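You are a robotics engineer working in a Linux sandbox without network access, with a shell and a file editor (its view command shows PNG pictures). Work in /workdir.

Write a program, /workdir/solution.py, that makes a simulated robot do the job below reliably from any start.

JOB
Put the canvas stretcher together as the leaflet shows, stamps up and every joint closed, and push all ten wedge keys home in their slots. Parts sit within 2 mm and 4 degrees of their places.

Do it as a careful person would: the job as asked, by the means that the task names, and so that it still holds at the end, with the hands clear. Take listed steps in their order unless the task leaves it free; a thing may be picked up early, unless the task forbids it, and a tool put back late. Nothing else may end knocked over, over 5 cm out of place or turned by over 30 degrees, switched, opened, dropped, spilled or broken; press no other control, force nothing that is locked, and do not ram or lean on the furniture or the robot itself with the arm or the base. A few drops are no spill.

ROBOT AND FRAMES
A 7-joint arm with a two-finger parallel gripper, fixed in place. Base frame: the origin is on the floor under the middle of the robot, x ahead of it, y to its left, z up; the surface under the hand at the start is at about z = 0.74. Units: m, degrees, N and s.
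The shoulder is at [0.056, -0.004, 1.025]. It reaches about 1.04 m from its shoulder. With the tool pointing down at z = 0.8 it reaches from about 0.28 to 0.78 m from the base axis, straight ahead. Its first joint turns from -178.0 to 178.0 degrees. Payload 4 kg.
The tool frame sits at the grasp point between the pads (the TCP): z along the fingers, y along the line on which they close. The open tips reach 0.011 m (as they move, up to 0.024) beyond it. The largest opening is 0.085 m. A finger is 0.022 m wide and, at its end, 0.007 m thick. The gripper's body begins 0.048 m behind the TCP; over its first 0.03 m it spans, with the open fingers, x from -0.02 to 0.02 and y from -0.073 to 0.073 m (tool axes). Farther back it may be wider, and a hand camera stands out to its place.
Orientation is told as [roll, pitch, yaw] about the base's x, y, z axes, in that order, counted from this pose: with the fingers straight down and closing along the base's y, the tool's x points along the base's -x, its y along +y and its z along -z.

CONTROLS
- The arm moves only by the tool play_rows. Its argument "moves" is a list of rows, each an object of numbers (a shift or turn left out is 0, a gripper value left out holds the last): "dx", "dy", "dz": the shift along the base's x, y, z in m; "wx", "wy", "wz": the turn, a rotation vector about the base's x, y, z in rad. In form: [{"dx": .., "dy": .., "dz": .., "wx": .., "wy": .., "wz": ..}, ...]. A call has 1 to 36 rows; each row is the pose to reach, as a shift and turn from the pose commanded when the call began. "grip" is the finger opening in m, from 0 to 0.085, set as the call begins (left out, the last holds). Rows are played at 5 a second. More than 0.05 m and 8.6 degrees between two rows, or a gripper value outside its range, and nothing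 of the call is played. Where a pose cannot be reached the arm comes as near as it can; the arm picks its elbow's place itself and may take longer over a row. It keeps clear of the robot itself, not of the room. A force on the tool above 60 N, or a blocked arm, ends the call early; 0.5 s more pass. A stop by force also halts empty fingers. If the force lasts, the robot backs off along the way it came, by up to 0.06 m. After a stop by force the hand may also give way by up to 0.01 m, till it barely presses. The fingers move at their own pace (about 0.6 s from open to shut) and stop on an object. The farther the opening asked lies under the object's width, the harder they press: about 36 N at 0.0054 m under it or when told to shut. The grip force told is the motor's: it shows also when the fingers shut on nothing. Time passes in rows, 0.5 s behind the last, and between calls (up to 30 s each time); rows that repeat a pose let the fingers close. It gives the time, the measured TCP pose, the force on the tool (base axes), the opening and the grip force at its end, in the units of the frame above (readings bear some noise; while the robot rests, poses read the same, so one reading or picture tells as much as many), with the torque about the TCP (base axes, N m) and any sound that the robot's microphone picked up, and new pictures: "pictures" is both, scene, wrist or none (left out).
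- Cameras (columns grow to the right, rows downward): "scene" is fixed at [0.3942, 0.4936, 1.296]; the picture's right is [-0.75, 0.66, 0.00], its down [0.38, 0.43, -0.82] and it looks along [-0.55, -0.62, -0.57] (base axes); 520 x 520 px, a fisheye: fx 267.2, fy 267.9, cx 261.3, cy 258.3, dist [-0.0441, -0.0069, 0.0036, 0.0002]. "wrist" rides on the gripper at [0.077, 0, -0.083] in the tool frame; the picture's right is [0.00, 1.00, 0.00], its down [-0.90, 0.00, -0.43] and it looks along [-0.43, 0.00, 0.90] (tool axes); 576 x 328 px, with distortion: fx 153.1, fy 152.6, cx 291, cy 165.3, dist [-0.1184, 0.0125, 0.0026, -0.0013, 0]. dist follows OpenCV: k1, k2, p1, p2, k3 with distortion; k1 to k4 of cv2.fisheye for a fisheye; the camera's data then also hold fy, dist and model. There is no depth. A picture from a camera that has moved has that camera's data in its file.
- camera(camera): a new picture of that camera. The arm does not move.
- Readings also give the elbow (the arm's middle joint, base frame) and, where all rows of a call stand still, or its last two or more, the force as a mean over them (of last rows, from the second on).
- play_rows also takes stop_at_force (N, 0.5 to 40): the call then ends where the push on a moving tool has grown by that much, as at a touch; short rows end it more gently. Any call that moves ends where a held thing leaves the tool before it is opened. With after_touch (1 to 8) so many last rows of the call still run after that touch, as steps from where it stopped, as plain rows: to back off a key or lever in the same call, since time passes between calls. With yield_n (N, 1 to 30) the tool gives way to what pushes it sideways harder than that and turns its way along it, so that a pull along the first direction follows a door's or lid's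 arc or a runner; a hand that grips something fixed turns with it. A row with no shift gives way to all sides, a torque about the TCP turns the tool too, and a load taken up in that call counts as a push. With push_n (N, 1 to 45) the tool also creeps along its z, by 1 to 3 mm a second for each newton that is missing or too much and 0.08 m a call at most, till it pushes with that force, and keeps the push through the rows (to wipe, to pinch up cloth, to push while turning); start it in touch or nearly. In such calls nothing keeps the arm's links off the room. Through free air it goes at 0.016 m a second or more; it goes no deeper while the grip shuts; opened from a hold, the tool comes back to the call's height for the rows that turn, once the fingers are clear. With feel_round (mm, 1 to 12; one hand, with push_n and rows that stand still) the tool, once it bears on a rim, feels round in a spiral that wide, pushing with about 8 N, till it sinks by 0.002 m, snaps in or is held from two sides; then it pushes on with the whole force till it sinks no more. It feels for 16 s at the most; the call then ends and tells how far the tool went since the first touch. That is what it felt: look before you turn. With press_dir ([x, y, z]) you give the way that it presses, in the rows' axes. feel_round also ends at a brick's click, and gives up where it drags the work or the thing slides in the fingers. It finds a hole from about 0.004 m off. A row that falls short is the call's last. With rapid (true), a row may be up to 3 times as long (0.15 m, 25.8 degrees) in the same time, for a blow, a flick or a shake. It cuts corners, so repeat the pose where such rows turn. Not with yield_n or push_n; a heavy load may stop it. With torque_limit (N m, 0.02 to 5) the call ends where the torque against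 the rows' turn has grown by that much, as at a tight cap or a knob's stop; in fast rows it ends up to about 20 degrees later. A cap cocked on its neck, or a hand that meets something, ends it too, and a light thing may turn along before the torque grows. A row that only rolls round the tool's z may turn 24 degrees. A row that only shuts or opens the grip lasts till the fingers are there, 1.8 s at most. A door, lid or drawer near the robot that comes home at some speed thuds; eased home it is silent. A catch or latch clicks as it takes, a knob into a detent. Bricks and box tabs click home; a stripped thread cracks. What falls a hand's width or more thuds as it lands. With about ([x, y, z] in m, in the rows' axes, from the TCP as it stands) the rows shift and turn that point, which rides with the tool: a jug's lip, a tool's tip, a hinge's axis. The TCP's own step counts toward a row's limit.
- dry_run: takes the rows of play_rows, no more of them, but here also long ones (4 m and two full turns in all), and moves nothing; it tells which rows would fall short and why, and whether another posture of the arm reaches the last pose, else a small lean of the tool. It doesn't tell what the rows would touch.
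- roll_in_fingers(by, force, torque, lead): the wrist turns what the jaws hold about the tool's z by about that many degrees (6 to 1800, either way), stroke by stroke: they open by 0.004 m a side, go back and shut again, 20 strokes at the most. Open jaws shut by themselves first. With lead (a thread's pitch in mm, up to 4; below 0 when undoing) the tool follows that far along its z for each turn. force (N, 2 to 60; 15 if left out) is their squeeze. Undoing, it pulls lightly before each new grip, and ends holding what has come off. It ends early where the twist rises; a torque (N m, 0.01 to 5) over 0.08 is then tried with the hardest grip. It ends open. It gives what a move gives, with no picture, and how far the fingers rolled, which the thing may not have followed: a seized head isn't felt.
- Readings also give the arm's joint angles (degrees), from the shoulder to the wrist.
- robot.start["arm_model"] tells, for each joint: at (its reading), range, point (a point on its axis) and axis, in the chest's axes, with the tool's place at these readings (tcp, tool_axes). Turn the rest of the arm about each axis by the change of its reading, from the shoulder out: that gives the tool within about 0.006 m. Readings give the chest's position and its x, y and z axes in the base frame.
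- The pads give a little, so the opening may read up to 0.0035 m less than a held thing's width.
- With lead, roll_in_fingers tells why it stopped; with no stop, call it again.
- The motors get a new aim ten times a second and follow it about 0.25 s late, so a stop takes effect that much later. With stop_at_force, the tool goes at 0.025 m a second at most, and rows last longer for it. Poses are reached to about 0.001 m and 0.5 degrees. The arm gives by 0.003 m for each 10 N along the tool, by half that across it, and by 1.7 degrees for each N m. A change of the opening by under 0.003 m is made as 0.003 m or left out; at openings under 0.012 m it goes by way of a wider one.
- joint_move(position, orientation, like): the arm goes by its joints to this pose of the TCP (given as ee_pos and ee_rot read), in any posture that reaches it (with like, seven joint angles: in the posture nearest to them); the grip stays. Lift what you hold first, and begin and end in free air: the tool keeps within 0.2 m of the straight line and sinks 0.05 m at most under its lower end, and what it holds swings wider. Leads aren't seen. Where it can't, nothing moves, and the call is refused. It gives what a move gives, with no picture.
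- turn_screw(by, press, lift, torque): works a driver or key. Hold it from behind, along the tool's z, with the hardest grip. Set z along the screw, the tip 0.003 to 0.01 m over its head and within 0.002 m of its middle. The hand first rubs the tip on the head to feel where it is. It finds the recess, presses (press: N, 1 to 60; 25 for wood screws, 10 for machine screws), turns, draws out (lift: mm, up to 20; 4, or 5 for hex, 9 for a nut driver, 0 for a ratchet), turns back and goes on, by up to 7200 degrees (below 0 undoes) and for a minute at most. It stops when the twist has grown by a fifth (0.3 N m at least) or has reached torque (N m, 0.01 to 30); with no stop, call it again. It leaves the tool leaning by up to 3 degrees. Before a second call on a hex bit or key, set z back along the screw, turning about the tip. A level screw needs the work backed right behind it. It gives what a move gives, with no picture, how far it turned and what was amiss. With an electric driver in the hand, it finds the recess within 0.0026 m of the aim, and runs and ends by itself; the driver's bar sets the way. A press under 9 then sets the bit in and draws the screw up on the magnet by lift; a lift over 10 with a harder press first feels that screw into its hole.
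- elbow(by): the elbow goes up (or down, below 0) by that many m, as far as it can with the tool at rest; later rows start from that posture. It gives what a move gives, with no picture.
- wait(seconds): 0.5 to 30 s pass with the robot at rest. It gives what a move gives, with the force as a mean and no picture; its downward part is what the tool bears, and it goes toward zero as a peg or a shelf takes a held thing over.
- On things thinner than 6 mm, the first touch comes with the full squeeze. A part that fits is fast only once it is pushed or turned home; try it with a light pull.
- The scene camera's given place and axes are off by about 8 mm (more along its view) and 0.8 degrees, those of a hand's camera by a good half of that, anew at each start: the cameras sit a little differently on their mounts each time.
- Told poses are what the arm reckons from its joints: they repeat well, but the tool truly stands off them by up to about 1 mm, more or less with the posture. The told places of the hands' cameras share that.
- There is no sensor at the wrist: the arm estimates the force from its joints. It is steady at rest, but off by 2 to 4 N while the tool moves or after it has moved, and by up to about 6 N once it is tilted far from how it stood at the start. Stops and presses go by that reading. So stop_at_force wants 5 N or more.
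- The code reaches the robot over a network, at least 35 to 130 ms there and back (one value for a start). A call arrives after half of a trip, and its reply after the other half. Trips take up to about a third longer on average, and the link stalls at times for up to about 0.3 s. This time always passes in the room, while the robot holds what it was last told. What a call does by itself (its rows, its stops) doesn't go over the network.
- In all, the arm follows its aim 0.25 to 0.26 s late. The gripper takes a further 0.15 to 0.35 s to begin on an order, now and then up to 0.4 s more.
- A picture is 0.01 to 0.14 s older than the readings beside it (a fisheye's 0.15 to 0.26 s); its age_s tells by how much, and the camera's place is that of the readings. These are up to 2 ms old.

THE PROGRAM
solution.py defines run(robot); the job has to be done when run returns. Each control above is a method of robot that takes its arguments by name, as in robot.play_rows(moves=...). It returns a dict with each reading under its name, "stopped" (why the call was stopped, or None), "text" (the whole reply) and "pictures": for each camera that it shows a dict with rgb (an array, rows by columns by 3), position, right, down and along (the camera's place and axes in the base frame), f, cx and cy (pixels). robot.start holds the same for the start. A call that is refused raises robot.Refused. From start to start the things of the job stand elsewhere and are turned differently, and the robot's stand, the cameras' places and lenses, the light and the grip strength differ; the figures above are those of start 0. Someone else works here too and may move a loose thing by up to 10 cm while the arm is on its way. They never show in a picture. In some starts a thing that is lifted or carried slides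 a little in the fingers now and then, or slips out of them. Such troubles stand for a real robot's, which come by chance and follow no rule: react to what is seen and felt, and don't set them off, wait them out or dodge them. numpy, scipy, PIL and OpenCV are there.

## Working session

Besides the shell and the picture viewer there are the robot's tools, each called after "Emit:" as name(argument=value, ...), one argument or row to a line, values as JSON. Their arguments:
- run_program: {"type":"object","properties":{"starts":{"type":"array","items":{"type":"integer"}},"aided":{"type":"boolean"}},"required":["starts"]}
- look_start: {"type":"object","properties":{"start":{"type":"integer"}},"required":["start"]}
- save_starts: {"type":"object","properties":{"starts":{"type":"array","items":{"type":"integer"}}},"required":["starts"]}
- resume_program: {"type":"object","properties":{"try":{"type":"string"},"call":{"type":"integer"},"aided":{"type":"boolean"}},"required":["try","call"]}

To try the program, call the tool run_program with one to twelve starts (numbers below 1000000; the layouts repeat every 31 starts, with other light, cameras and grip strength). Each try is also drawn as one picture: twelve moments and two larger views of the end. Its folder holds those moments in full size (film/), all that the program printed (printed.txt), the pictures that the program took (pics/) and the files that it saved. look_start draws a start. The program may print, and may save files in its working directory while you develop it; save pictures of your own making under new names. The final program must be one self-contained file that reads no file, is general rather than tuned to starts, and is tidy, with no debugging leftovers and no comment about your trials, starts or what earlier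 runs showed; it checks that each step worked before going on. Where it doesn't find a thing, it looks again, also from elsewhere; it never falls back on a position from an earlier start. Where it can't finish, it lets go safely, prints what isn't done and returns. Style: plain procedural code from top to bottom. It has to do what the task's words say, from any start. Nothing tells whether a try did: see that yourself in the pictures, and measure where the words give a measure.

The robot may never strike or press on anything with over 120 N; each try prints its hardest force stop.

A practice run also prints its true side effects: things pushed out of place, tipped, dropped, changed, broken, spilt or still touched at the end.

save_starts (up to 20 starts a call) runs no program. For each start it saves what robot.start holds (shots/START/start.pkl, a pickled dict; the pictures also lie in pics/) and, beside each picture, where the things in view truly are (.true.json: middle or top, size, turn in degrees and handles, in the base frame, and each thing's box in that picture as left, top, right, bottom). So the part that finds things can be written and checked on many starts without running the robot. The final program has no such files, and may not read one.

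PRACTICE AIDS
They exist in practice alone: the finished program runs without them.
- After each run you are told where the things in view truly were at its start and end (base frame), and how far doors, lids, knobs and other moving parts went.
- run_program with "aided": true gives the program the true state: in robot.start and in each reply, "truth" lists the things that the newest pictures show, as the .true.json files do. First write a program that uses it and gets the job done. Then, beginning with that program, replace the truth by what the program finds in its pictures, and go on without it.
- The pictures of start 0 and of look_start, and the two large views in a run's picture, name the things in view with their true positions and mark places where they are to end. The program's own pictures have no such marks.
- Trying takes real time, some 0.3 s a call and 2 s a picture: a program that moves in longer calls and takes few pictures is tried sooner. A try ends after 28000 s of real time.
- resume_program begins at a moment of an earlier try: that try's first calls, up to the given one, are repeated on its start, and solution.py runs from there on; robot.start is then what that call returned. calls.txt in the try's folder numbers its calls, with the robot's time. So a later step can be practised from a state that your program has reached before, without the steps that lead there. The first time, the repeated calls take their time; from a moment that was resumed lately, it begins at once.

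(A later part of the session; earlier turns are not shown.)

```bash
cd /workdir && cat src/d_job.py
```

```text
# ---------------------------------------------------------------- where things are

def high_view(robot, heading, distance, lean):
    straighten(robot, np.array([SHOULDER[0], SHOULDER[1], 1.07]) + distance * unit(heading), orient(heading, (lean, 0)))
    return picture(robot)


def search_fence(robot):
    views = []
    for distance, lean in ((0.42, 0.2), (0.48, 0.35)):
        for pair in ((-30, 15), (55, -70), (-110, 100)):
            views += [high_view(robot, np.radians(heading), distance, lean) for heading in pair]
            if note_fence(views, 0.45):
                return
    raise RuntimeError('the fence was not found')


def survey(robot):
    """Pictures of the whole table."""
    rise(robot, 0.9)
    ahead = world['bench'][2] + QUARTER
    views = [high_view(robot, ahead + np.radians(side), 0.32, 0.0) for side in (-60, -20, 20, 60)]
    views += [high_view(robot, ahead + np.radians(side), 0.53, 0.33) for side in (50, 17, -17, -50)]
    return views + [look_at(robot, on_bench((0.175, -0.125, 0)), 0.3, [ahead])] if world['filled'] else views


def take_stock(views):
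    """Note the loose bars and keys that the pictures of the whole table show."""
    middle, size = on_bench((np.mean(TABLE_X), np.mean(TABLE_Y), 0)), (1.45, 0.75)
    placed = list(world['placed'].values())
    bars = [bar for bar in find_bars(views, middle, size)
            if all(part_distance(p, spine(bar['kind'], bar['pose'])).min() > 0 for p in placed)]
    world['bars'] = []
    for kind, count in (('long', 2), ('short', 2), ('cross', 1)):
        count -= sum(p['kind'] == kind for p in placed)
        world['bars'] += [dict(bar, mishaps=0) for bar in bars if bar['kind'] == kind][:count]
    keys = [key for key in find_keys(views, middle, size, 0.002, REST_TOP + KEY_THICK, world['filled']) if key['score'] > 0.4]
    keys.sort(key=lambda key: times_in_vain(key) - key['score'])
    world['keys'] = keys[:len(SLOTS) - len(world['filled'])]
    return len(world['bars']) + len(placed) == len(PLACES) and len(world['keys']) + len(world['filled']) == len(SLOTS)


def calibrate(robot, far_views):
    """Find the hand camera's true place by looking at the bars from several places and sides."""
    centre = on_bench((0.175, -0.15, 0))
    for bar in sorted(world['bars'], key=lambda b: apart(b['pose'], centre)):
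        ahead = azimuth(bar['pose'])
        views = [look_at(robot, bar['pose'] + aside * unit(ahead + np.radians(turn) + QUARTER), height, [ahead + np.radians(turn)])
                 for turn, height, aside in ((-125, 0.16, 0.05), (-75, 0.26, -0.05), (-25, 0.16, 0.06),
                                             (25, 0.26, -0.06), (75, 0.16, 0.05), (125, 0.22, -0.05))]
        world['mount'] = np.zeros(7)
        count, error = fit_mount(far_views + views, [dict(b) for b in world['bars'] if b['score'] > 0.5])
        print('camera mount', np.round(world['mount'], 4), count, round(error, 2))
        if count > 800 and error < 0.3 and np.abs(world['mount'][3:6]).max() < 0.035:
            return
    raise RuntimeError('the hand camera could not be calibrated')


def see_fence(robot):
    """Measure the fence from above, by those of its edges that no bar lies against."""
    view = look_at(robot, on_bench(PLACES['far']), 0.24, [world['bench'][2] + QUARTER])
    shape = fence_edges()
    for reaches in ((10, 6), (4, 2)):
        clear = np.min([part_distance(bar, put(world['bench'], shape[:, :2])) for bar in world['bars']], 0) > 0.013
        pose, share = fit([view], world['bench'], shape[clear], BLUISH, reaches, oblique=1)
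        print('  fence', np.round(relative(world['bench'], pose) * (1000, 1000, 57.3), 1), round(share, 2))
        if share > 0.4:
            world['bench'] = pose


def see_bar(robot, bar):
    """Look at a loose bar from above and note its pose and its slotted side. Follows it if it has been moved."""
    kind = bar['kind']
    low = height = {'long': 0.24, 'short': 0.2, 'cross': 0.2}[kind]
    for attempt in range(5):
        pose = bar['pose']
        view = look_at(robot, pose, height, [pose[2] + QUARTER, pose[2] - QUARTER])
        found = [b for b in find_bars([view], pose, (LENGTH[kind] + 0.3, 0.45)) if b['kind'] == kind and b['score'] > 0.5
                 and all((part_distance(other, spine(kind, b['pose'])) < 0).mean() < 0.5 for other in other_bars(bar))]
        if not found:
            if height > low:
                return False
            height = 0.4
            continue
        seen = min(found, key=lambda b: apart(b['pose'], pose))['pose']
        seen, share = fit([view], seen, bar_edges(kind), BRIGHT)
        side = stamp_side(view, seen) if kind != 'cross' else np.cos(seen[2] - pose[2])
        bar['pose'] = compose(seen, (0, 0, np.pi * (side < 0)))
        close = apart(seen, pose) < 0.025 and abs(np.sin(seen[2] - pose[2])) < 0.2 and (height <= low or attempt > 2)
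        print(f'  {kind} bar at', np.round(bar['pose'], 4), f'edges {share:.2f} stamp {side:.2f}')
        if close and share > 0.5 and (abs(side) > 0.12 or kind == 'cross'):
            return True
        height = low - 0.01 * attempt
    return False


def spot_bar(robot, bar):
    """Find a bar roughly that may lie on or against other things, and note the bars it has pushed aside."""
    for height in (0.36, 0.28):
        pose = bar['pose']
        view = look_at(robot, pose, height, [pose[2] + QUARTER, pose[2] - QUARTER])
        seen, score, _ = cover_stray_wood(view, bar)
        print('  spot', np.round(seen, 3), round(score, 2))
        if score < 0.03:
            return False
        bar['pose'] = seen
        for other in world['bars']:
            if other is not bar and apart(other['pose'], pose) < 0.25:
                seen, score, before = cover_stray_wood(view, other)
                if before < 0.1 and score > before + 0.4:
                    print('  spot other', np.round(seen, 3), round(score, 2), round(before, 2))
                    other['pose'] = seen
    return True


def search_bar(robot, bar):
    """Search the whole table for a bar that is gone, and note where the others are as well."""
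    old = world['bars']
    take_stock(survey(robot))
    found, world['bars'] = world['bars'], old
    for known in sorted(old, key=lambda b: b is bar):
        same = [b for b in found if b['kind'] == known['kind'] and (known is bar or apart(b['pose'], known['pose']) < 0.12)]
        if same:
            seen = min(same, key=lambda b: apart(b['pose'], known['pose']))
            found = [b for b in found if b is not seen]
            known['pose'] = compose(seen['pose'], (0, 0, np.pi * (np.cos(seen['pose'][2] - known['pose'][2]) < 0)))


# ---------------------------------------------------------------- carrying bars

def hold_pose(pose, hold):
    """TCP and tool axes that hold a part of this pose. A hold is (offset, turn, lean, opening, tip height)."""
    offset, turn, lean, opening, height = hold
    axes = orient(pose[2] + turn, lean)
    height += 0.011 * abs(axes[2, 0]) + opening / 2 * abs(axes[2, 1])
    middle = (height + max(height, BAR_TOP)) / 2
    tips = put(pose, (offset, 0, middle)) + axes[:, 2] * (height - middle) / axes[2, 2]
    return tips - finger_reach(opening) * axes[:, 2], axes


def choose_hold(bar, poses, height, offsets, rolls=(0.0,), turns=(0.0, np.pi)):
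    """The easiest way to hold a bar at all of the poses, with room for the fingers at the first."""
    width = WIDTH[bar['kind']]
    fingers = np.array([(x, side * (width / 2 + y)) for x in (-0.011, 0, 0.011) for y in (0.004, 0.012) for side in (-1, 1)])
    options = []
    for rank, offset in enumerate(offsets):
        points = put(poses[0], fingers + (offset, 0))
        tips = height if fence_distance(points).min() > 0.004 else max(height, FENCE_TOP + 0.0025)
        base = 0.08 * rank + 20 * (tips - height) + 400 * max(0, 0.003 - obstacle_distance(points, bar).min())
        for turn in turns:
            for forward in (0, 0.12, 0.24, 0.36, 0.48, 0.6, -0.12, -0.24):
                for left in rolls:
                    hold = (offset, turn, (forward, left), width, tips)
                    places = [hold_pose(pose, hold) for pose in poses]
                    worst = max(strain(p + UP * up, axes) for p, axes in places for up in (0, 0.035))
                    cost = (base + 1.5 * abs(forward) + 5 * abs(left) + 1.5 * worst + 10 * max(0, worst - 0.9)
                            + max(wound(p, pose[2] + turn) for (p, _), pose in zip(places, poses)))
                    options.append((cost, worst, hold))
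    return min(options, key=lambda option: option[0])


def still_there(robot, bar):
    """Check from right above a bar that its edges are where they were."""
    view, shape = picture(robot), bar_edges(bar['kind'])
    shape = shape[in_sight(view, project(view, put(bar['pose'], shape[:, :3])))]
    if len(shape) < 10:
        return True
    pose, share = fit([view], bar['pose'], shape, BRIGHT, (5, 3))
    print('  check', np.round(relative(bar['pose'], pose) * (1000, 1000, 57.3), 1), round(share, 2), len(shape))
    return share > 0.35 and abs(relative(bar['pose'], pose)[1]) < 0.003


def grasp_bar(robot, bar, hold):
    """Go down on a bar and shut the fingers. Tells whether they hold it."""
    point, axes = hold_pose(bar['pose'], hold)
    width = hold[3]
    down = axes[:, 2] / -axes[2, 2]
    opening = width + 0.011 + 0.03 * abs(hold[2][1])
    if not travel(robot, point - down * (0.805 - point[2]), axes, grip=float(opening)):
        recover(robot)
    elif not still_there(robot, bar):
        print('  the bar has been moved')
    else:
        move(robot, point - down * (BAR_TOP + 0.005 - hold[4]), axes)
        if not feel(robot, point - tcp(), 7):
            grip(robot, 0)
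            if -0.004 < now['opening'] - width < 0.002 + 0.02 * abs(hold[2][1]):
                bar['mishaps'] = 0
                return True
        print('  the bar is not between the fingers')
        let_go(robot, opening)
    bar['mishaps'] += 1
    return False


def let_go(robot, opening):
    grip(robot, opening)
    axes = tool()
    shift(robot, axes[:, 2] / axes[2, 2] * 0.03)
    rise(robot)


def holding(width):
    return now['opening'] > width - 0.005


def empty():
    return now['opening'] < 0.002


def carry_bar(robot, bar, goal, hold):
    """Lift the held bar, carry it low over the others and lay it down. Tells whether it got there."""
    width, start, opening = hold[3], bar['pose'], now['opening'] + 0.011 + 0.03 * abs(hold[2][1])
    point, axes = hold_pose(goal, hold)
    about = axes.T @ (np.array([*goal[:2], point[2]]) - point)
    shift(robot, UP * 0.04, step=0.015)
    arrived = holding(width) and travel(robot, point + UP * 0.04, axes, LENGTH[bar['kind']] / 2 + 0.005, 0.03, about)
    if arrived and holding(width):
        move(robot, point + UP * 0.024, axes)
    if arrived and holding(width):
        arrived = not feel(robot, UP * (TABLE - 0.031 - hold[4])) or tcp()[2] < point[2] + 0.009
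    if not holding(width):
        print('  the bar has slipped out')
        bar['pose'] = np.array([*(tcp() + tool() @ about)[:2], heading_and_lean(tool())[0] - hold[1]])
    elif not arrived:
        print('  the bar cannot be laid down there')
        point, axes = hold_pose(start, hold)
        move(robot, np.array([*tcp()[:2], point[2] + 0.04]))
        travel(robot, point + UP * 0.04, axes, LENGTH[bar['kind']] / 2 + 0.005, 0.03, about)
        feel(robot, -UP * 0.05)
        let_go(robot, opening)
        search_bar(robot, bar)
    else:
        bar.update(pose=np.array(goal, float), mishaps=0)
        let_go(robot, opening)
        return True
    bar['mishaps'] += 1
    rise(robot, 0.85)
    return False


def carrying_hold(bar, goal, height=TABLE + 0.003, offsets=CARRYING_OFFSETS):
    offsets = [offset for offset in offsets if abs(offset) < LENGTH[bar['kind']] / 4.5]
    best = choose_hold(bar, [bar['pose'], goal], height, offsets)
    if best[1] > 0.9:
        best = choose_hold(bar, [bar['pose'], goal], height, offsets, (0, 0.1, -0.1, 0.2, -0.2, 0.3, -0.3))
    return best


def free_places(bar):
    """Poses where a bar is out of the way and easy to reach, the best first."""
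    kind = bar['kind']
    grid = np.stack(np.meshgrid(np.arange(*TABLE_X, 0.015), np.arange(*TABLE_Y, 0.015)), -1).reshape(-1, 2)
    centres = put(world['bench'], grid)
    distance = np.linalg.norm(centres - SHOULDER[:2], axis=1)
    centres, distance = centres[(distance > 0.31) & (distance < 0.68)], distance[(distance > 0.31) & (distance < 0.68)]
    left, right, front = world['leaflet']
    found = []
    for angle in bar['pose'][2] + np.radians(np.arange(-90, 90, 15)):
        points = centres[:, None] + spine(kind, (0, 0, angle))
        x, y = np.moveaxis(put(inverse(world['bench']), points), -1, 0)
        room = np.min([obstacle_distance(points, bar), fence_distance(points),
                       box_distance(on_bench((0.178, -0.14, 0)), 0.37, 0.32, points),
                       np.max([left - x, x - right, front - y], 0) - 0.03,
                       x - TABLE_X[0], TABLE_X[1] - x, y - TABLE_Y[0] + 0.005], 0).min(1) - WIDTH[kind] / 2
        cost = (np.linalg.norm(centres - bar['pose'][:2], axis=1) + 0.05 * abs(angle - bar['pose'][2])
                + 25 * np.maximum(0, 0.035 - room) + 2 * np.maximum(0, distance - 0.6))
        found += [(cost[i], np.array([*centres[i], angle])) for i in np.argsort(cost)[:4] if room[i] > 0.012]
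    return [pose for _, pose in sorted(found, key=lambda f: f[0])]


def way_aside(bar, **grip_options):
    """A free place for a bar and the hold to carry it there with."""
    options = []
    for goal in free_places(bar)[:16]:
        options.append((*carrying_hold(bar, goal, **grip_options), goal))
        if options[-1][1] < 0.9:
            break
    if not options:
        raise RuntimeError(f'there is no room to lay a {bar["kind"]} bar aside')
    _, _, hold, goal = min(options, key=lambda option: option[1])
    return goal, hold


def lies_free(bar):
    """Whether a bar lies on nothing else and leaves room for the fingers."""
    length, width = LENGTH[bar['kind']], WIDTH[bar['kind']]
    fingers = [patch(compose(bar['pose'], (offset, 0, 0)), 0.022, width + 0.024) for offset in CARRYING_OFFSETS[:5]]
    return (room_for(bar, patch(bar['pose'], length - 0.006, width - 0.006), TABLE).min() > 0
            and max(obstacle_distance(points, bar).min() for points in fingers) > 0.003)


def feel_top(robot, bar):
    """Put the shut fingertips on the middle of a bar. Tells how high that is."""
    spot = np.array([*bar['pose'][:2], BAR_TOP])
    _, place, axes = min((option for turn in range(4) for option in fingertip_poses(spot, bar['pose'][2] + turn * QUARTER)),
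                         key=lambda option: option[0])
    rise(robot, 0.85)
    if not travel(robot, place + UP * 0.06, axes, grip=0.0):
        recover(robot)
        return TABLE
    feel(robot, -UP * 0.07, 5)
    return BAR_TOP + tcp()[2] - place[2]
< truncated lines 306-340 >
...ng the bar off what it lies on')
            carry_bar(robot, bar, goal, hold)
            return True
        feel_top(robot, bar)
    draw_clear(robot, bar, patch(bar['pose'], length, width), (0.035, 0.06))
    bar['mishaps'] = 1
    return True


def track_bar(robot, bar):
    """Find a loose bar wherever it has got to, and see to it that it lies flat and free."""
    for attempt in range(9):
        spotted = (attempt or bar['mishaps']) and spot_bar(robot, bar)
        rough = bar['pose']
        if not spotted or lies_free(bar) and bar['mishaps'] < 3:
            if see_bar(robot, bar):
                return
            bar['pose'] = rough
        if (attempt or bar['mishaps']) and not (spotted and free_bar(robot, bar)):
            search_bar(robot, bar)
    raise RuntimeError(f'a {bar["kind"]} bar was not found lying flat')


def park(robot, bar):
    """Lay a bar aside, within easy reach."""
    for _ in range(6):
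        track_bar(robot, bar)
        goal, hold = way_aside(bar)
        print(f'laying a {bar["kind"]} bar aside')
        if grasp_bar(robot, bar, hold) and carry_bar(robot, bar, goal, hold):
            return
    raise RuntimeError(f'a {bar["kind"]} bar could not be laid aside')


def ready_pose(name):
    """Where a bar is laid before it is slid into its place, in the bench frame."""
    return np.array(PLACES[name]) + {'far': (0.022, -0.02, 0), 'left': (0.02, -0.055, 0), 'right': (0.003, -0.055, 0),
                                     'middle': (0.002, -0.035, 0), 'near': (0.002, -0.053, 0)}[name]


def in_the_way(bar, name):
    lane = np.vstack([spine(bar['kind'], on_bench(pose)) for pose in (PLACES[name], ready_pose(name))])
    return [other for other in world['bars']
            if other is not bar and part_distance(other, lane).min() < WIDTH[bar['kind']] / 2 + 0.017]


def bring(robot, bar, name):
    """Get a bar to lie ready in front of its place, the right way round."""
    ready = on_bench(ready_pose(name))
    for _ in range(10):
        if bar['mishaps'] and in_the_way(bar, name):
            track_bar(robot, bar)
        for other in in_the_way(bar, name):
            park(robot, other)
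        track_bar(robot, bar)
        if bar['kind'] == 'cross' and np.cos(bar['pose'][2] - ready[2]) < 0:
            bar['pose'] = compose(bar['pose'], (0, 0, np.pi))
        x, y, angle = relative(world['bench'], bar['pose']) - ready_pose(name)
        if name == 'far' and np.hypot(x, y) < 0.05 and abs(wrap(angle)) < 0.1:
            return
        if abs(x) < 0.012 and -0.02 < y < 0.008 and abs(wrap(angle)) < 0.06:
            return
        goals = [ready] + [compose(ready, (0, 0, np.pi))] * (bar['kind'] == 'cross')
        _, worst, hold, goal = min(((*carrying_hold(bar, goal), goal) for goal in goals), key=lambda option: option[0])
        if worst > 0.9 and radius(bar['pose']) > 0.68 or hold[2][1]:
            park(robot, bar)
        elif grasp_bar(robot, bar, hold):
            carry_bar(robot, bar, goal, hold)
    raise RuntimeError(f'the {name} bar could not be laid ready')


# ---------------------------------------------------------------- joining bars

def bench_axes():
    return unit(world['bench'][2]), unit(world['bench'][2] + QUARTER)


def bench_x(point):
    return put(inverse(world['bench']), point[:2])[0]


def bench_y(point):
    return put(inverse(world['bench']), point[:2])[1]


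def held_point(local):
    return tcp() + tool() @ local


def take_for_sliding(robot, bar, name, offsets, height):
    """Grip a bar that lies ready and square it with the bench.

    Returns the tool axes to keep, and the bar's middle in the tool's axes."""
    goal = on_bench(PLACES[name])
    hold = choose_hold(bar, [bar['pose'], goal], height, offsets, turns=(0.0,) if name == 'middle' else (0.0, np.pi))[2]
    if not grasp_bar(robot, bar, hold):
        return None, None
    middle = tool().T @ (np.array([*bar['pose'][:2], TABLE + 0.01]) - tcp()) * (1, 0, 1)
    axes = hold_pose(goal, hold)[1]
    shift(robot, held_point(middle) - tcp() - axes @ middle - UP * 0.001, axes)
    return axes, middle


def slide_to(robot, local, axes, x, y, step=0.01):
    """Slide the held bar on the table until a point of it is at (x, y) of the bench."""
    right, ahead = bench_axes()
    point = tcp() + axes @ local
    shift(robot, right * (x - bench_x(point)) + ahead * (y - bench_y(point)), axes, step)


def press(robot, direction, distance, force=7):
    """Slide the held bar until it meets something, and bear on the table again."""
    for _ in range(4):
        before = tcp()
        if not feel(robot, direction * distance, force):
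            return False
        gone = (tcp() - before) @ direction
        distance = max(0.008, distance - gone)
        shift(robot, -UP * 0.0008)
        if gone < 0.0012:
            break
    return True


def note_placed(bar, name, pose):
    world['bars'] = [b for b in world['bars'] if b is not bar]
    bar['pose'] = pose
    world['placed'][name] = bar


def in_the_corner(bar, slack=0.0):
    x, y, angle = relative(on_bench(PLACES['far']), bar['pose'])
    print(f'first long bar: {1000 * x:.1f} and {1000 * y:.1f} mm from the corner, {np.degrees(angle):.2f} degrees')
    return max(abs(x - 0.001) - 0.001, abs(y), 0.2 * abs(angle)) < 0.003 + slack


def lay_first_bar(robot, bar):
    """Slide the first long bar into the fence's corner, leaving a little play at its end."""
    right, ahead = bench_axes()
    for _ in range(4):
        bring(robot, bar, 'far')
        axes, middle = take_for_sliding(robot, bar, 'far', (0, 0.03, -0.03, 0.06, -0.06), FENCE_TOP + 0.0025)
        if axes is None:
            continue
        slide_to(robot, middle, axes, 0.178, -0.023)
        press(robot, -right, 0.012)
        shift(robot, right * 0.002)
        press(robot, ahead, 0.012)
        let_go(robot, 0.05)
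        track_bar(robot, bar)
        if in_the_corner(bar):
            return note_placed(bar, 'far', bar['pose'])
    raise RuntimeError('the first long bar is not in the corner')


def see_placed(view, name, sides='both', ends=False):
    bar = world['placed'][name]
    pose = bar['pose'] if name == 'far' else sweep(view, bar['pose'], bar_edges(bar['kind'], 'both', False))
    pose, share = fit([view], pose, bar_edges(bar['kind'], sides, ends), BRIGHT, (8, 5, 3, 2) if ends else (5, 3, 2))
    if share > 0.25:
        bar['pose'] = pose if ends else compose(pose, (relative(pose, bar['pose'])[0], 0, 0))
    return share > 0.25


def joint_x(name):
    """Where a bar meets the first long bar, along the bench. The short bars are kept a little outward until the frame is closed."""
    return bench_x(world['placed']['far']['pose']) + PLACES[name][0] - 0.175 + {'left': -0.001, 'right': 0.001, 'middle': 0}[name]


def find_way_in(robot, local, axes, x, face, step=0.0007):
    """Slide a point of the held bar through the mouth of a joint at (x, face), trying to both sides of x."""
    right, ahead = bench_axes()
    for side in (0, 1, -1, 0, 2, -2, 1, -1, 3, -3, 4, -4):
        lane = x + side * step
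        slide_to(robot, local, axes, lane, face - 0.007)
        lag = 0.0
        while lag < 0.003:
            point = held_point(local)
            if bench_y(point) > face + 0.004:
                return True
            free = bench_y(point) < face - 0.0005
            lag += 0.002 - shift(robot, ahead * 0.002 + right * (lane - bench_x(point)) * free, axes if free else None) @ ahead
        print(f'  the tenon missed at {1000 * (lane - x):.1f} mm')
        face = 0.5 * (face + bench_y(held_point(local)))
        shift(robot, -ahead * lag)
    return False


def join_bar(robot, bar, name):
    """Slide a short bar or the crossbar into the first long bar."""
    right, ahead = bench_axes()
    length, far = LENGTH[bar['kind']], world['placed']['far']
    for _ in range(5):
        bring(robot, bar, name)
        seen = see_placed(look_at(robot, far['pose'], 0.19, [world['bench'][2] + QUARTER]), 'far', ends=True)
        if len(world['placed']) == 1 and not (seen and in_the_corner(far, 0.003)):
            print('the first long bar has left the corner')
            world['bars'].append(world['placed'].pop('far'))
            lay_first_bar(robot, far)
            continue
        face = bench_y(far['pose']) - 0.02
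        forward = np.sign(unit(bar['pose'][2]) @ ahead)
        offsets = (0.04, 0.02) if name == 'middle' else (0, 0.02 * forward, -0.02 * forward)
        axes, middle = take_for_sliding(robot, bar, name, offsets, FENCE_TOP + 0.0025 if name == 'left' else TABLE + 0.003)
        if axes is None:
            continue
        tip = middle + axes.T @ ahead * length / 2
        entered = find_way_in(robot, tip, axes, joint_x(name), face)
        if entered:
            press(robot, ahead, (length - BODY) / 2 + 0.004)
        gap = face - BODY / 2 - bench_y(held_point(middle))
        print(f'{name} bar: {1000 * gap:.1f} mm short of its place')
        if entered and -0.008 < gap < 0.0025:
            pose = np.array([*held_point(middle)[:2], on_bench(PLACES[name])[2]])
            let_go(robot, WIDTH[bar['kind']] + 0.01)
            return note_placed(bar, name, pose)
        slide_to(robot, tip, axes, bench_x(held_point(tip)), face - 0.015)
        slide_to(robot, middle, axes, *ready_pose(name)[:2])
        bar['pose'] = np.array([*held_point(middle)[:2], bar['pose'][2]])
        let_go(robot, WIDTH[bar['kind']] + 0.01)
    raise RuntimeError(f'the {name} bar would not go into the long bar')


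def near_end_x(name):
    bar = world['placed'][name]
    ends = put(bar['pose'], [(end * LENGTH[bar['kind']] / 2, 0) for end in (-1, 1)])
    return bench_x(min(ends, key=bench_y))


def line_up_tenons(robot):
    """See where the three free tenons lie, and nudge back those that have been knocked aside. Returns the last picture."""
    heading = world['bench'][2]
    for attempt in range(6):
        view = look_at(robot, on_bench((0.177, -0.2, 0)), 0.22, [heading + QUARTER, heading - QUARTER])
        errors = {}
        for name in ('left', 'right', 'middle'):
            see_placed(view, name, 'both' if name == 'middle' else 'outer')
            errors[name] = near_end_x(name) - joint_x(name)
        name = max(errors, key=lambda name: abs(errors[name]))
        if abs(errors[name]) < 0.0035 or attempt == 5:
            return view
        print(f'the free end of the {name} bar is {1000 * errors[name]:.1f} mm out of line')
        bar, side = world['placed'][name], np.sign(errors[name])
        x = (bench_x(bar['pose']) + near_end_x(name)) / 2 + side * WIDTH[bar['kind']] / 2
        push(robot, on_bench((x, -0.18, 0)), heading + np.pi * (side > 0), TABLE + 0.004, 0.008, 0.75 * abs(errors[name]), 7)


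def close_frame(robot, bar):
    """Slide the second long bar onto the three tenons."""
    right, ahead = bench_axes()
    for _ in range(5):
        bring(robot, bar, 'near')
        bar['pose'] = fit([line_up_tenons(robot)], bar['pose'], bar_edges('long'), BRIGHT)[0]
        left_x, middle_x, right_x = [near_end_x(name) for name in ('left', 'middle', 'right')]
        home = bench_y(world['placed']['far']['pose']) - 0.2
        print(f'tenons at {1000 * left_x:.1f}, {1000 * middle_x:.1f} and {1000 * right_x:.1f} mm')
        axes, middle = take_for_sliding(robot, bar, 'near', (-0.045, 0.045, -0.07, 0.07), TABLE + 0.003)
        if axes is None:
            continue
        entered = find_way_in(robot, middle, axes, (left_x + right_x) / 2, home - 0.04, 0.001)
        entered = entered and find_way_in(robot, middle, axes, middle_x, home - 0.018)
        if entered:
            press(robot, ahead, 0.02)
        gap = home - bench_y(held_point(middle))
        print(f'second long bar: {1000 * gap:.1f} mm short of its place')
        if entered and -0.008 < gap < 0.003:
            pose = np.array([*held_point(middle)[:2], on_bench(PLACES['near'])[2]])
            let_go(robot, 0.05)
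            return note_placed(bar, 'near', pose)
        slide_to(robot, middle, axes, bench_x(held_point(middle)), ready_pose('near')[1])
        bar['pose'] = np.array([*held_point(middle)[:2], bar['pose'][2]])
        let_go(robot, 0.05)
    raise RuntimeError('the second long bar would not go onto the tenons')


def frame_error():
    """How far the worst bar stands off its place, reckoned from the first one. The outer bars cannot lie too far in."""
    frame = compose(world['placed']['far']['pose'], inverse(PLACES['far']))
    worst = 0.0
    for name, bar in world['placed'].items():
        x, y, angle = relative(compose(frame, PLACES[name]), bar['pose'])
        along, across = abs(x) * (bar['kind'] == 'long'), abs(y) if name == 'middle' else y
        worst = max(worst, along, across + abs(angle) * (LENGTH[bar['kind']] / 2 - 0.02))
    return worst


def see_frame(robot):
    """Measure the five bars from above. Tells whether all were seen."""
    view = look_at(robot, on_bench((0.175, -0.125, 0)), 0.27, [world['bench'][2] + QUARTER])
    seen = [see_placed(view, name, 'both' if name == 'middle' else 'outer', name in ('far', 'near')) for name in PLACES]
    frame = compose(world['placed']['far']['pose'], inverse(PLACES['far']))
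    for name in ('left', 'right', 'middle'):
        bar = world['placed'][name]
        bar['pose'] = compose(bar['pose'], (relative(bar['pose'], compose(frame, PLACES[name]))[0], 0, 0))
    print('  ' + ' '.join(f'{n} {np.round(relative(compose(frame, PLACES[n]), b["pose"]) * (1000, 1000, 57.3), 1)}' for n, b in world['placed'].items()))
    return all(seen)


def tighten(robot):
    """Push the frame together against the fence until every joint is closed."""
    ahead = world['bench'][2] + QUARTER
    for attempt in range(4):
        if frame_error() > 0.003:
            see_frame(robot)
        for name in ('near', 'right', 'near'):
            point = put(world['placed'][name]['pose'], (0, 0.02))
            push(robot, point, ahead if name == 'near' else ahead + QUARTER, TABLE + 0.004, 0.01, 0.025, 10)
        seen = see_frame(robot)
        print(f'frame: the worst bar is {1000 * frame_error():.1f} mm from its place')
        if seen and frame_error() < 0.0015 + 0.0003 * attempt:
            return
    raise RuntimeError('the joints would not close')


def build_frame(robot):
    def effort(bar, name):
        x, y, angle = relative(on_bench(PLACES[name]), bar['pose'])
        return np.hypot(x, y) + 0.1 * abs(np.sin(angle)) + len(in_the_way(bar, name))

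    def loose(kind):
        return [bar for bar in world['bars'] if bar['kind'] == kind]

    lay_first_bar(robot, min(loose('long'), key=lambda bar: effort(bar, 'far')))
    while loose('short'):
        join_bar(robot, *min(((bar, name) for bar in loose('short') for name in ('left', 'right')
                              if name not in world['placed']), key=lambda choice: effort(*choice)))
    join_bar(robot, loose('cross')[0], 'middle')
    close_frame(robot, loose('long')[0])
    tighten(robot)
```

```bash
cd /workdir && cat src/e_keys.py src/f_run.py
```

```text
# ---------------------------------------------------------------- picking keys up

def in_a_slot(pose):
    return any(apart(home_pose(slot), pose) < 0.012 and abs(np.sin(home_pose(slot)[2] - pose[2])) < 0.3 for slot in world['filled'])


def times_in_vain(key):
    return sum(apart(key['pose'], place) < 0.015 for place in world['vain'])


def key_outline(pose):
    return put(pose, key_edges(0)[::4, :2])


def loose_keys(view, key, size, step):
    """What may be this key in a picture from above, the likeliest first. One on top of seated keys must show its edges."""
    pose, found = key['pose'], []
    for ignored, least in ((world['filled'], 0.0), ([], 0.65)):
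        for seen in find_keys([view], pose, (size, size), step, floor_under(pose) + KEY_THICK, ignored):
            known = apart(seen['pose'], pose) > 0.015 and any(
                other is not key and apart(other['pose'], seen['pose']) < 0.015 for other in world['keys'])
            if seen['score'] < 0.42 or known or least and in_a_slot(seen['pose']):
                continue
            floor, share = floor_under(seen['pose']), 0.0
            if not seen['upright']:
                fitted, share = fit([view], seen['pose'], key_edges(floor + KEY_THICK),
                                    REDDISH if floor == BAR_TOP else ORANGE, (4, 3, 2), oblique=0.5)
                seen['pose'] = fitted if share > 0.5 else seen['pose']
            if share >= least:
                print('  key at', np.round([*seen['pose'], floor], 4), f'shape {seen["score"]:.2f} edges {share:.2f} over {least:.2f}', 'upright' * seen['upright'])
                found.append(seen)
        if found:
            break
    return sorted(found, key=lambda k: 3 * apart(k['pose'], pose) - k['score'])


def see_key(robot, key):
    """Look at a loose key from above and note its pose. Follows it if it has been moved."""
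    close = True
    for _ in range(5):
        pose, (height, size, step) = key['pose'], (0.14, 0.14, 0.001) if close else (0.28, 0.32, 0.0015)
        found = loose_keys(look_at(robot, pose, height, [pose[2], pose[2] + QUARTER, pose[2] - QUARTER]), key, size, step)
        if found:
            key.update(pose=found[0]['pose'], upright=found[0]['upright'], floor=floor_under(found[0]['pose']))
            key['leaning'] = not key['upright'] and room_for(key, key_outline(key['pose']), key['floor']).min() < -0.001
            if close and apart(key['pose'], pose) < 0.025:
                return True
        elif not close:
            break
        close = bool(found)
    return False


def key_hold(pose, floor, hold=PLAIN):
    """TCP, tool axes and width of a grip on a key.

    A hold is (turn, lean, offset along the pads). Turned by a quarter, it takes the key by its ends, else by its sides."""
    turn, lean, offset = hold
    by_ends = abs(np.sin(turn)) > 0.5
    width = LENGTH['key'] if by_ends else WIDTH['key']
    axes = orient(pose[2] + turn, (lean, 0))
    pad = np.array([(x, 0, finger_reach(width) - z) for x in np.linspace(-0.011, 0.011, 12)
                    for z in np.linspace(0, 0.02, 21)]) @ axes.T
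    z = (max(TABLE + 0.001, floor - 0.005) if by_ends and floor == REST_TOP else floor + 0.0007) - pad[:, 2].min()
    contact = pad[np.abs(pad[:, 2] + z - floor - KEY_THICK / 2) < KEY_THICK / 2].mean(0)
    return np.array([*put(pose, (0, offset) if by_ends else (offset, 0)) - contact[:2], z]), axes, width


def key_holds(key, grips):
    """The holds, among those of these turns and offsets, that leave room for the fingers, each with its cost."""
    options = []
    for turn, offset in grips:
        for lean in np.arange(0, 0.8, 0.08):
            hold = (turn, lean, offset)
            point, axes, width = key_hold(key['pose'], key['floor'], hold)
            fingers = np.array([(x, side * (width / 2 + y), finger_reach(width))
                                for x in (-0.012, 0, 0.012) for y in (0.003, 0.01, 0.018) for side in (-1, 1)]) @ axes.T + point
            worst, room = max(strain(point, axes), strain(point + UP * 0.03, axes)), room_for(key, fingers, key['floor']).min()
            if room > 0.001 and (hold != PLAIN or worst < 0.7):
                cost = worst + 10 * max(0, worst - 0.9) + 2 * lean + key['tried'].count(turn) + 100 * max(0, 0.004 - room)
                awkward = 0.3 + 15 * abs(offset + 0.006) if width < 0.03 else 30 * abs(offset)
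                options.append((cost + (hold != PLAIN) * (1.5 + awkward), hold))
    return options


def choose_key_hold(key):
    """The hold that takes a loose key best, if need be by an end that rests on something. None if it is hemmed in."""
    if len(key['tried']) > 2:
        return None
    grips = [(turn, offset) for turn in (0.0, np.pi) for offset in (-KEY_GRIP, -0.006, 0.003, 0.012, 0.018, -0.021)]
    if not key['leaning']:
        grips += [(turn, offset) for turn in (QUARTER, -QUARTER) for offset in (0.0, 0.005, -0.005, 0.009, -0.009)]
    options = key_holds(key, grips)
    floor, end = max((floor_under(put(key['pose'], (end * 0.019, 0))), end) for end in (-1, 1))
    if not options and floor > key['floor']:
        key.update(floor=floor, leaning=True)
        options = key_holds(key, [(0.0, end * 0.016), (np.pi, end * 0.016)])
    return min(options)[1] if options else None


def grasp_key(robot, key, hold):
    """Go down on a key, shut the fingers and lift it, drawing it out first if it is in a slot. Tells whether they hold it."""
    point, axes, width = key_hold(key['pose'], key['floor'], hold)
    down = axes[:, 2] / -axes[2, 2]
    if not travel(robot, point - down * (0.805 - point[2]), axes, grip=width + 0.01):
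        recover(robot)
        return False
    move(robot, point - down * max(0.009, BAR_TOP + 0.003 - key['floor']), axes)
    if feel(robot, point + down * 0.012 * (key['floor'] != REST_TOP or hold == PLAIN) - tcp(), 5):
        shift(robot, UP * 0.0015)
    grip(robot, 0)
    if empty() or now['opening'] > width + 0.003 or width > 0.03 and not holding(width):
        print('  the key is not between the fingers')
        let_go(robot, width + 0.01)
        return False
    for slot in SLOTS:
        x, y, angle = relative(mouth(slot), key['pose'])
        if slot not in world['filled'] and -0.026 < x < 0 and abs(y) < 0.008 and abs(angle) < 0.4:
            shift(robot, -unit(mouth(slot)[2]) * (x + 0.028), step=0.005)
    shift(robot, UP * (0.035 if key['leaning'] else max(0.012, CARRY - tcp()[2])), step=0.015)
    return True


def topple_key(robot, key):
    """Tip a key over that stands on its edge, if there is room for that. Tells whether there was."""
    around = put(key['pose'], [(x, y) for x in (-0.022, 0, 0.022) for y in (-0.035, -0.022, -0.01, 0.01, 0.025)])
    if room_for(key, around, key['floor']).min() < 0 or radius(key['pose']) > 0.72 or key['tried']:
        return False
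    print('  tipping the key over')
    push(robot, key['pose'], key['pose'][2] + QUARTER, key['floor'] + 0.008, 0.01, 0.01, 5)
    key.update(pose=compose(key['pose'], (0, 0.015, 0)), tried=[None])
    return True


def drag_key(robot, key):
    """Put a fingertip on a key that cannot be gripped where it lies, and draw it into the open."""
    options = []
    for x, y in [(x, y) for x in (-0.018, -0.009, 0, 0.009, 0.018) for y in (-0.007, 0, 0.007)]:
        spot = put(key['pose'], (x, y, TABLE + KEY_THICK))
        for heading in key['pose'][2] + QUARTER * np.arange(4):
            room = room_for(key, patch((*spot[:2], heading), 0.022, 0.022), TABLE).min()
            crowded = 300 * max(0, 0.002 - room) + 20 * np.hypot(x, 2 * y)
            options += [(crowded + cost, place, axes) for cost, place, axes in fingertip_poses(spot, heading)]
    _, place, axes = min(options, key=lambda option: option[0])
    if not travel(robot, place + UP * 0.04, axes, grip=0.0):
        return recover(robot)
    feel(robot, -UP * 0.052, 5)
    draw_clear(robot, key, key_outline(key['pose']), (0.03, 0.045))
    key['tried'] = []


def key_lost(robot, key):
    """Tells whether the key has slipped out. It is then to be looked for under the hand."""
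    if not empty():
        return False
    print('  the key has slipped out')
    key.update(pose=np.array([*tcp()[:2], key['pose'][2]]), tried=[])
    rise(robot)
    return True


def lay_key(robot, key, slot, hold=PLAIN):
    """Lay the held key down in one of the frame's windows, where it is easy to take."""
    options = []
    for x, y in [(x, y) for x in (0.1, 0.25) for y in (-0.12, -0.1, -0.14)]:
        for angle in np.radians(np.arange(0, 360, 30)):
            pose = on_bench((x, y, angle))
            point, axes, width = key_hold(pose, TABLE, hold)
            cost = (3 * strain(point, axes) + wound(point, pose[2] + hold[0]) + wound(point, pose[2])
                    + 0.05 * abs(wrap(pose[2] - key['pose'][2])) + 2 * apart(pose, mouth(slot))
                    + 200 * max(0, 0.022 - room_for(key, key_outline(pose), TABLE).min())
                    + sum(apart(pose, other['pose']) < 0.09 for other in world['keys'] if other is not key))
            options.append((cost, pose, point, axes))
    _, pose, point, axes = min(options, key=lambda option: option[0])
    rise(robot, CARRY)
    if carry_key(robot, key, point, axes):
        if feel(robot, point - UP * 0.008 - tcp(), 5):
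            shift(robot, UP * 0.0008)
        key.update(pose=pose, tried=[])
        let_go(robot, width + 0.01)


def carry_key(robot, key, point, axes):
    """Carry the held key low over the bars to above a point. Tells whether it is still held."""
    for _ in range(3):
        if key_lost(robot, key):
            return False
        if travel(robot, np.array([*point[:2], max(point[2] + 0.033, CARRY, tcp()[2])]), axes, speed=0.035):
            break
    return not key_lost(robot, key)


# ---------------------------------------------------------------- pushing keys home

def see_slot(view, slot):
    """Measure the bar of a slot in a close picture. The arrow and the nearer end tell where it lies along itself."""
    bar = world['placed'][slot[0]]
    if not see_placed(view, slot[0]):
        return False
    score, offset = find_arrow(view, bar['pose'])
    marks = [(ARROW, offset)] * (score > 0.35)
    if bar['kind'] == 'long':
        shape = bar_edges('long')
        pose, share = fit([view], bar['pose'], shape[shape[:, 3] * np.sign(slot[1]) > 0.9], BRIGHT, (8, 3, 2))
        marks += [(np.sign(slot[1]) * LENGTH['long'] / 2, relative(bar['pose'], pose)[0])] * (share > 0.5)
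    if marks:
        places, offsets = np.array(marks).T
        weights = 1 / (np.abs(places - put(inverse(bar['pose']), view['position'])[0]) + 0.005)
        bar['pose'] = compose(bar['pose'], (np.average(offsets, weights=weights), 0, 0))
    return True


def key_error(robot, slot):
    """Look how the key in a slot stands off its home, as (deeper, to the left, turn). None if there is no key."""
    view = look_at(robot, compose(mouth(slot), (-0.01, 0, 0)), 0.135, [mouth(slot)[2]])
    if not see_slot(view, slot):
        see_frame(robot)
        view = look_at(robot, compose(mouth(slot), (-0.01, 0, 0)), 0.135, [mouth(slot)[2]])
        see_slot(view, slot)
    home, best = home_pose(slot), (0.3, None)
    for out in (0.0, 0.004, 0.008, 0.012):
        guess = compose(home, (-out, 0, 0))
        shape = key_edges(TABLE + slot[2] + KEY_THICK - 0.0007, tip=out)
        for other in world['filled']:
            if other != slot:
                shape = shape[box_distance(home_pose(other), LENGTH['key'], WIDTH['key'], put(guess, shape[:, :2])) > 0.002]
        pose, share = fit([view], guess, shape, ORANGE, (5, 3, 2), oblique=0.5)
        share = min(share, fit([view], pose, shape[shape[:, 3] < -0.9], ORANGE, (2,), oblique=0.5)[1])
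        if share > best[0] + 0.1 and relative(home, pose)[0] > -0.016:
            best = (share, relative(home, pose))
    return best[1]


def touch_down(robot, key, slot):
    """Set the held key on the table in front of a slot and grip it anew, which levels it and tells its height.

    Returns the key's pose as the camera then sees it, or None if it sits badly in the fingers."""
    line = mouth(slot)
    spot = compose(line if slot[2] == LOWER else mouth((slot[0], 0.0)), (-0.018 - LENGTH['key'] / 2, 0, 0))
    point, axes = key_hold(spot, TABLE)[0], orient(line[2])
    if not carry_key(robot, key, point, axes):
        return None
    feel(robot, point - UP * 0.008 - tcp(), 5)
    if key_lost(robot, key) or abs(tcp()[2] - point[2]) > 0.0035:
        return None
    grip(robot, KEY_RELEASE)
    grip(robot, 0)
    view = picture(robot)
    if key_lost(robot, key) or not see_slot(view, slot):
        return None
    guess = compose((*tcp()[:2], heading_and_lean(tool())[0]), (KEY_GRIP, 0, 0))
    pose, share = fit([view], guess, key_edges(TABLE + KEY_THICK, rear=-0.004), ORANGE, (7, 4, 2), oblique=0.5)
    x, y, angle = relative(guess, pose)
    print(f'  in the hand: {1000 * x:.1f} and {1000 * y:.1f} mm, {np.degrees(angle):.1f} degrees off, edges {share:.2f}')
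    return pose if share > 0.5 and abs(x) < 0.004 and abs(angle) < 0.08 else None


def in_slot(local, slot):
    """A point that rides with the tool, as (depth in the slot, left of its line, height)."""
    return put(inverse(mouth(slot)), held_point(local))


def run_up(robot, tip, slot, height):
    """Bring the held key's tip to the slot's mouth in small steps, keeping to its line and height."""
    line = mouth(slot)
    shift(robot, put(line, (-0.014, 0, height)) - held_point(tip), step=0.015)
    for _ in range(14):
        x, y, z = in_slot(tip, slot)
        if x > -0.002:
            return
        shift(robot, unit(line[2]) * min(0.002, -0.001 - x) - 0.5 * (unit(line[2] + QUARTER) * y + UP * (z - height)))


def advance(robot, point, slot, depth):
    """Move along the slot's line until a point of the held key would be that deep. Returns how far the hand lags."""
    x, y, _ = in_slot(point, slot)
    ahead, left = unit(mouth(slot)[2]), unit(mouth(slot)[2] + QUARTER)
    return depth - x - shift(robot, ahead * (depth - x) - left * y * (abs(y) > 0.0003), step=0.0015) @ ahead


def has_swung(view, tip, rear):
    """Whether the held key has turned in the fingers since its two ends were measured."""
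    a, b = held_point(tip), held_point(rear)
    guess = np.array([*(a + b)[:2] / 2, np.arctan2(*(a - b)[1::-1])])
    pose, share = fit([view], guess, key_edges(a[2] + KEY_THICK, rear=-0.004, tip=0.012), ORANGE, (7, 4, 2), oblique=0.5)
    aside = put(relative(guess, pose), (0.004, 0))[1]
    print(f'  swing {1000 * aside:.1f} mm, edges {share:.2f}')
    return share < 0.4 or abs(aside) > 0.0013


def slide_in(robot, tip, rear, slot):
    """Slide the held key into the slot by stages, seeing that neither the bar nor the key gives way. Tells whether it went in."""
    if has_swung(picture(robot), tip, rear):
        return False
    for depth, point, least in ((0.004, tip, 0.0023), (0.013, (tip + rear) / 2, 0.009)):
        before = mouth(slot)
        lag = advance(robot, point, slot, depth - np.linalg.norm(point - tip))
        view = picture(robot)
        seen = see_slot(view, slot)
        x, y, z = in_slot(tip, slot)
        print(f'  {1000 * (z - TABLE):.1f} mm high the key is {1000 * x:.1f} mm in, {1000 * y:.1f} aside')
        if not seen or x < least or not holding(WIDTH['key']) or point is tip and has_swung(view, tip, rear):
            shift(robot, -unit(before[2]) * (lag + x + 0.006), step=0.005)
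            return False
    if slot[0] in FENCED or relative(before, mouth(slot))[0] < 0.0015:
        advance(robot, rear, slot, KEY_DEPTH - LENGTH['key'] + (0.004 if slot[0] in FENCED else 0.001))
    return True


def insert_key(robot, key, slot):
    """Carry the held key to its slot and slide it in, trying at several heights. Tells whether it is in."""
    for up in (0, -0.0007, 0.0006):
        pose = touch_down(robot, key, slot)
        if pose is None:
            break
        tip, rear = [tool().T @ (put(pose, (end * LENGTH['key'] / 2, 0, TABLE)) - tcp()) for end in (1, -1)]
        world['rear'] = rear
        turn = wrap(mouth(slot)[2] - pose[2])
        shift(robot, UP * slot[2], Rotation.from_rotvec(UP * turn).as_matrix() @ tool() if abs(turn) > 0.009 else None)
        run_up(robot, tip, slot, TABLE + slot[2] + up)
        if slide_in(robot, tip, rear, slot):
            let_go(robot, KEY_RELEASE)
            key['pose'] = compose(mouth(slot), (-0.025, 0, 0))
            return True
        if key_lost(robot, key):
            return False
        rise(robot, CARRY)
    if not empty():
        lay_key(robot, key, slot)
    return False


def regrip(robot, slot, error):
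    """Take a key in its slot by the wide end again and bring that end onto the slot's line. Push if the fence is behind."""
    end = put(compose(home_pose(slot), error), (-LENGTH['key'] / 2, 0))
    point, axes, width = key_hold(compose((*end, mouth(slot)[2]), (LENGTH['key'] / 2, 0, 0)), TABLE + slot[2])
    rear = np.array([KEY_GRIP - LENGTH['key'] / 2, world['rear'][1], finger_reach(width)])
    point -= axes[:, 1] * rear[1]
    if not travel(robot, point + UP * (0.805 - point[2]), axes, grip=KEY_RELEASE):
        return recover(robot)
    settle(robot, point + UP * 0.008, axes)
    if not feel(robot, point - tcp(), 6):
        grip(robot, 0)
        if holding(width):
            advance(robot, rear, slot, in_slot(rear, slot)[0])
            if slot[0] in FENCED:
                advance(robot, rear, slot, KEY_DEPTH - LENGTH['key'] + 0.004)
    let_go(robot, KEY_RELEASE)


def pinch(robot, slot, out):
    """Squeeze a key home between its end and the back of the bar. The hand rises as the closing fingers reach down."""
    span = WIDTH['long'] + LENGTH['key'] - KEY_DEPTH
    middle = compose(mouth(slot), (WIDTH['long'] - (span + out) / 2, 0, 0))
    tips, wide = TABLE + (0.0015 if slot[2] == LOWER else 0.0098), min(0.085, span + out + 0.008)
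    stages = [opening for opening in (span + 0.008, span + 0.004) if opening < span + out - 0.001] + [span]
    point = np.array([*middle[:2], tips + finger_reach(stages[0])])
    heading = min((middle[2] + QUARTER, middle[2] - QUARTER), key=lambda h: strain(point, orient(h)) + wound(point, h))
    axes = orient(heading)
    if not travel(robot, point + UP * (0.805 - point[2]), axes, grip=wide):
        return recover(robot)
    settle(robot, np.array([*middle[:2], BAR_TOP + 0.003 + finger_reach(wide)]), axes, 0.001)
    if not feel(robot, point - tcp(), 6):
        for opening in stages:
            rows = np.tile(UP * (tips + finger_reach(opening) - tcp()[2]), (4, 1))
            play(robot, rows, grip=opening - 0.0035 * (opening == span))
        print(f'  pinched to {1000 * now["opening"]:.1f} mm')
    let_go(robot, span + 0.008)


def seat_key(robot, slot):
    """See that a key is home and square, and put it right if it is not. Tells 'home', 'righted', 'amiss' or 'gone'."""
    name, x, level = slot
    covered = any(other[2] > level and apart(mouth(other), mouth(slot)) < 0.05 for other in world['filled'])
    for attempt in range(6):
        error = key_error(robot, slot)
        if error is None:
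            print('  there is no key in the slot')
            return 'gone'
        out, turn = -error[0], abs(error[2])
        print(f'  key {1000 * out:.1f} mm short of home, {1000 * error[1]:.1f} mm aside, {np.degrees(error[2]):.1f} degrees')
        home, square = out < 0.001 + 0.0001 * attempt, turn < (0.055 if covered else 0.044 + 0.002 * attempt)
        if home and square:
            return 'righted' if attempt else 'home'
        if attempt == 5 or covered and home:
            return 'amiss'
        if covered and name in FENCED:
            end = compose(mouth((name, x - 0.009 * np.sign(x))), (KEY_DEPTH - LENGTH['key'] - out, 0, 0))
            push(robot, end, end[2], TABLE + 0.002, 0.006, out + 0.006, 7)
        elif covered:
            pinch(robot, (name, x - 0.013 * np.sign(x), level), out)
        elif name in FENCED or home or not square and attempt % 2 == 0:
            regrip(robot, slot, error)
        else:
            pinch(robot, slot, out)


def next_key(robot, slot):
    """The key to take next: the nearest that lies astray, else the one easiest to reach."""
    def rank(key):
        on_rest = any(apart(key['pose'], rest) < 0.01 for rest in world['rests'])
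        return times_in_vain(key), on_rest, radius(key['pose']) if on_rest else apart(key['pose'], mouth(slot))
    for _ in range(3):
        if world['keys']:
            return min(world['keys'], key=rank)
        take_stock(survey(robot))
    raise RuntimeError('a key was not found')


def set_key(robot, slot):
    for _ in range(16):
        if frame_error() > 0.005:
            tighten(robot)
        key = next_key(robot, slot)
        if not see_key(robot, key):
            world['vain'].append(key['pose'])
            take_stock(survey(robot))
            continue
        if key['upright'] and topple_key(robot, key):
            continue
        hold = choose_key_hold(key)
        print('  hold', hold and np.round(hold, 3), 'leaning' * int(key['leaning']))
        if hold is None:
            drag_key(robot, key)
            see_frame(robot)
        elif not grasp_key(robot, key, hold):
            key['tried'].append(hold[0])
        elif hold != PLAIN or key['leaning'] or abs(now['opening'] - WIDTH['key']) > 0.003:
            lay_key(robot, key, slot, hold)
        elif insert_key(robot, key, slot) and seat_key(robot, slot) != 'gone':
            world['keys'] = [k for k in world['keys'] if k is not key]
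            world['filled'].append(slot)
            return
    raise RuntimeError(f'a key would not go into the {slot[0]} bar')


def set_keys(robot, slots):
    """Put keys into these slots, then go over joints and keys until one round finds nothing to put right."""
    for _ in range(5):
        for slot in slots:
            if slot not in world['filled']:
                print(f'key {SLOTS.index(slot) + 1}')
                set_key(robot, slot)
        if not see_frame(robot) or frame_error() > 0.001:
            tighten(robot)
        states = {slot: seat_key(robot, slot) for slot in slots}
        for slot in slots:
            if states[slot] == 'gone':
                world['filled'].remove(slot)
                world['keys'].append({'kind': 'key', 'pose': compose(mouth(slot), (-0.025, 0, 0)), 'tried': []})
        if all(state == 'home' for state in states.values()):
            return True
    return False


# ---------------------------------------------------------------- the job

def get_to_know_the_bench(robot):
    search_fence(robot)
    for _ in range(2):
        heading = world['bench'][2]
        views = survey(robot)
        if note_fence(views, 0.6) and abs(wrap(world['bench'][2] - heading)) < 0.2:
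            break
    world['leaflet'] = find_leaflet(views)
    take_stock(views)
    calibrate(robot, views)
    note_fence(views, 0.6)
    world['leaflet'] = find_leaflet(views)
    if not take_stock(views):
        take_stock(views + survey(robot))
    if len(world['bars']) < len(PLACES):
        raise RuntimeError('not all five bars were found')
    see_fence(robot)
    world['rests'] = [key['pose'] for key in world['keys']]
    print('bench', np.round(world['bench'], 4), 'leaflet', np.round(world['leaflet'], 3), len(world['keys']), 'keys')


def keys_stage(robot):
    set_keys(robot, [slot for slot in SLOTS if slot[2] == LOWER])
    if not set_keys(robot, SLOTS):
        raise RuntimeError('not every key is home and square')


def assemble(robot):
    get_to_know_the_bench(robot)
    build_frame(robot)
    keys_stage(robot)


def withdraw(robot):
    """Set down whatever is still held and take the hand well up."""
    if now['grasp_force'] > 10 and now['opening'] > 0.01:
        feel(robot, UP * (TABLE + 0.01 - tcp()[2]))
        let_go(robot, min(0.085, now['opening'] + 0.008))
    rise(robot, 0.95)


def run(robot):
    now.update(robot.start)
    world.clear()
    world.update(mount=np.zeros(7), bars=[], keys=[], rests=[], placed={}, filled=[], vain=[])
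    try:
        assemble(robot)
        print('done: the frame is closed and all ten keys are home')
    except (RuntimeError, ValueError, robot.Refused) as trouble:
        print(f'not done: {trouble}; {len(world["placed"])} of 5 bars are joined and {len(world["filled"])} of 10 keys are in')
    withdraw(robot)
```

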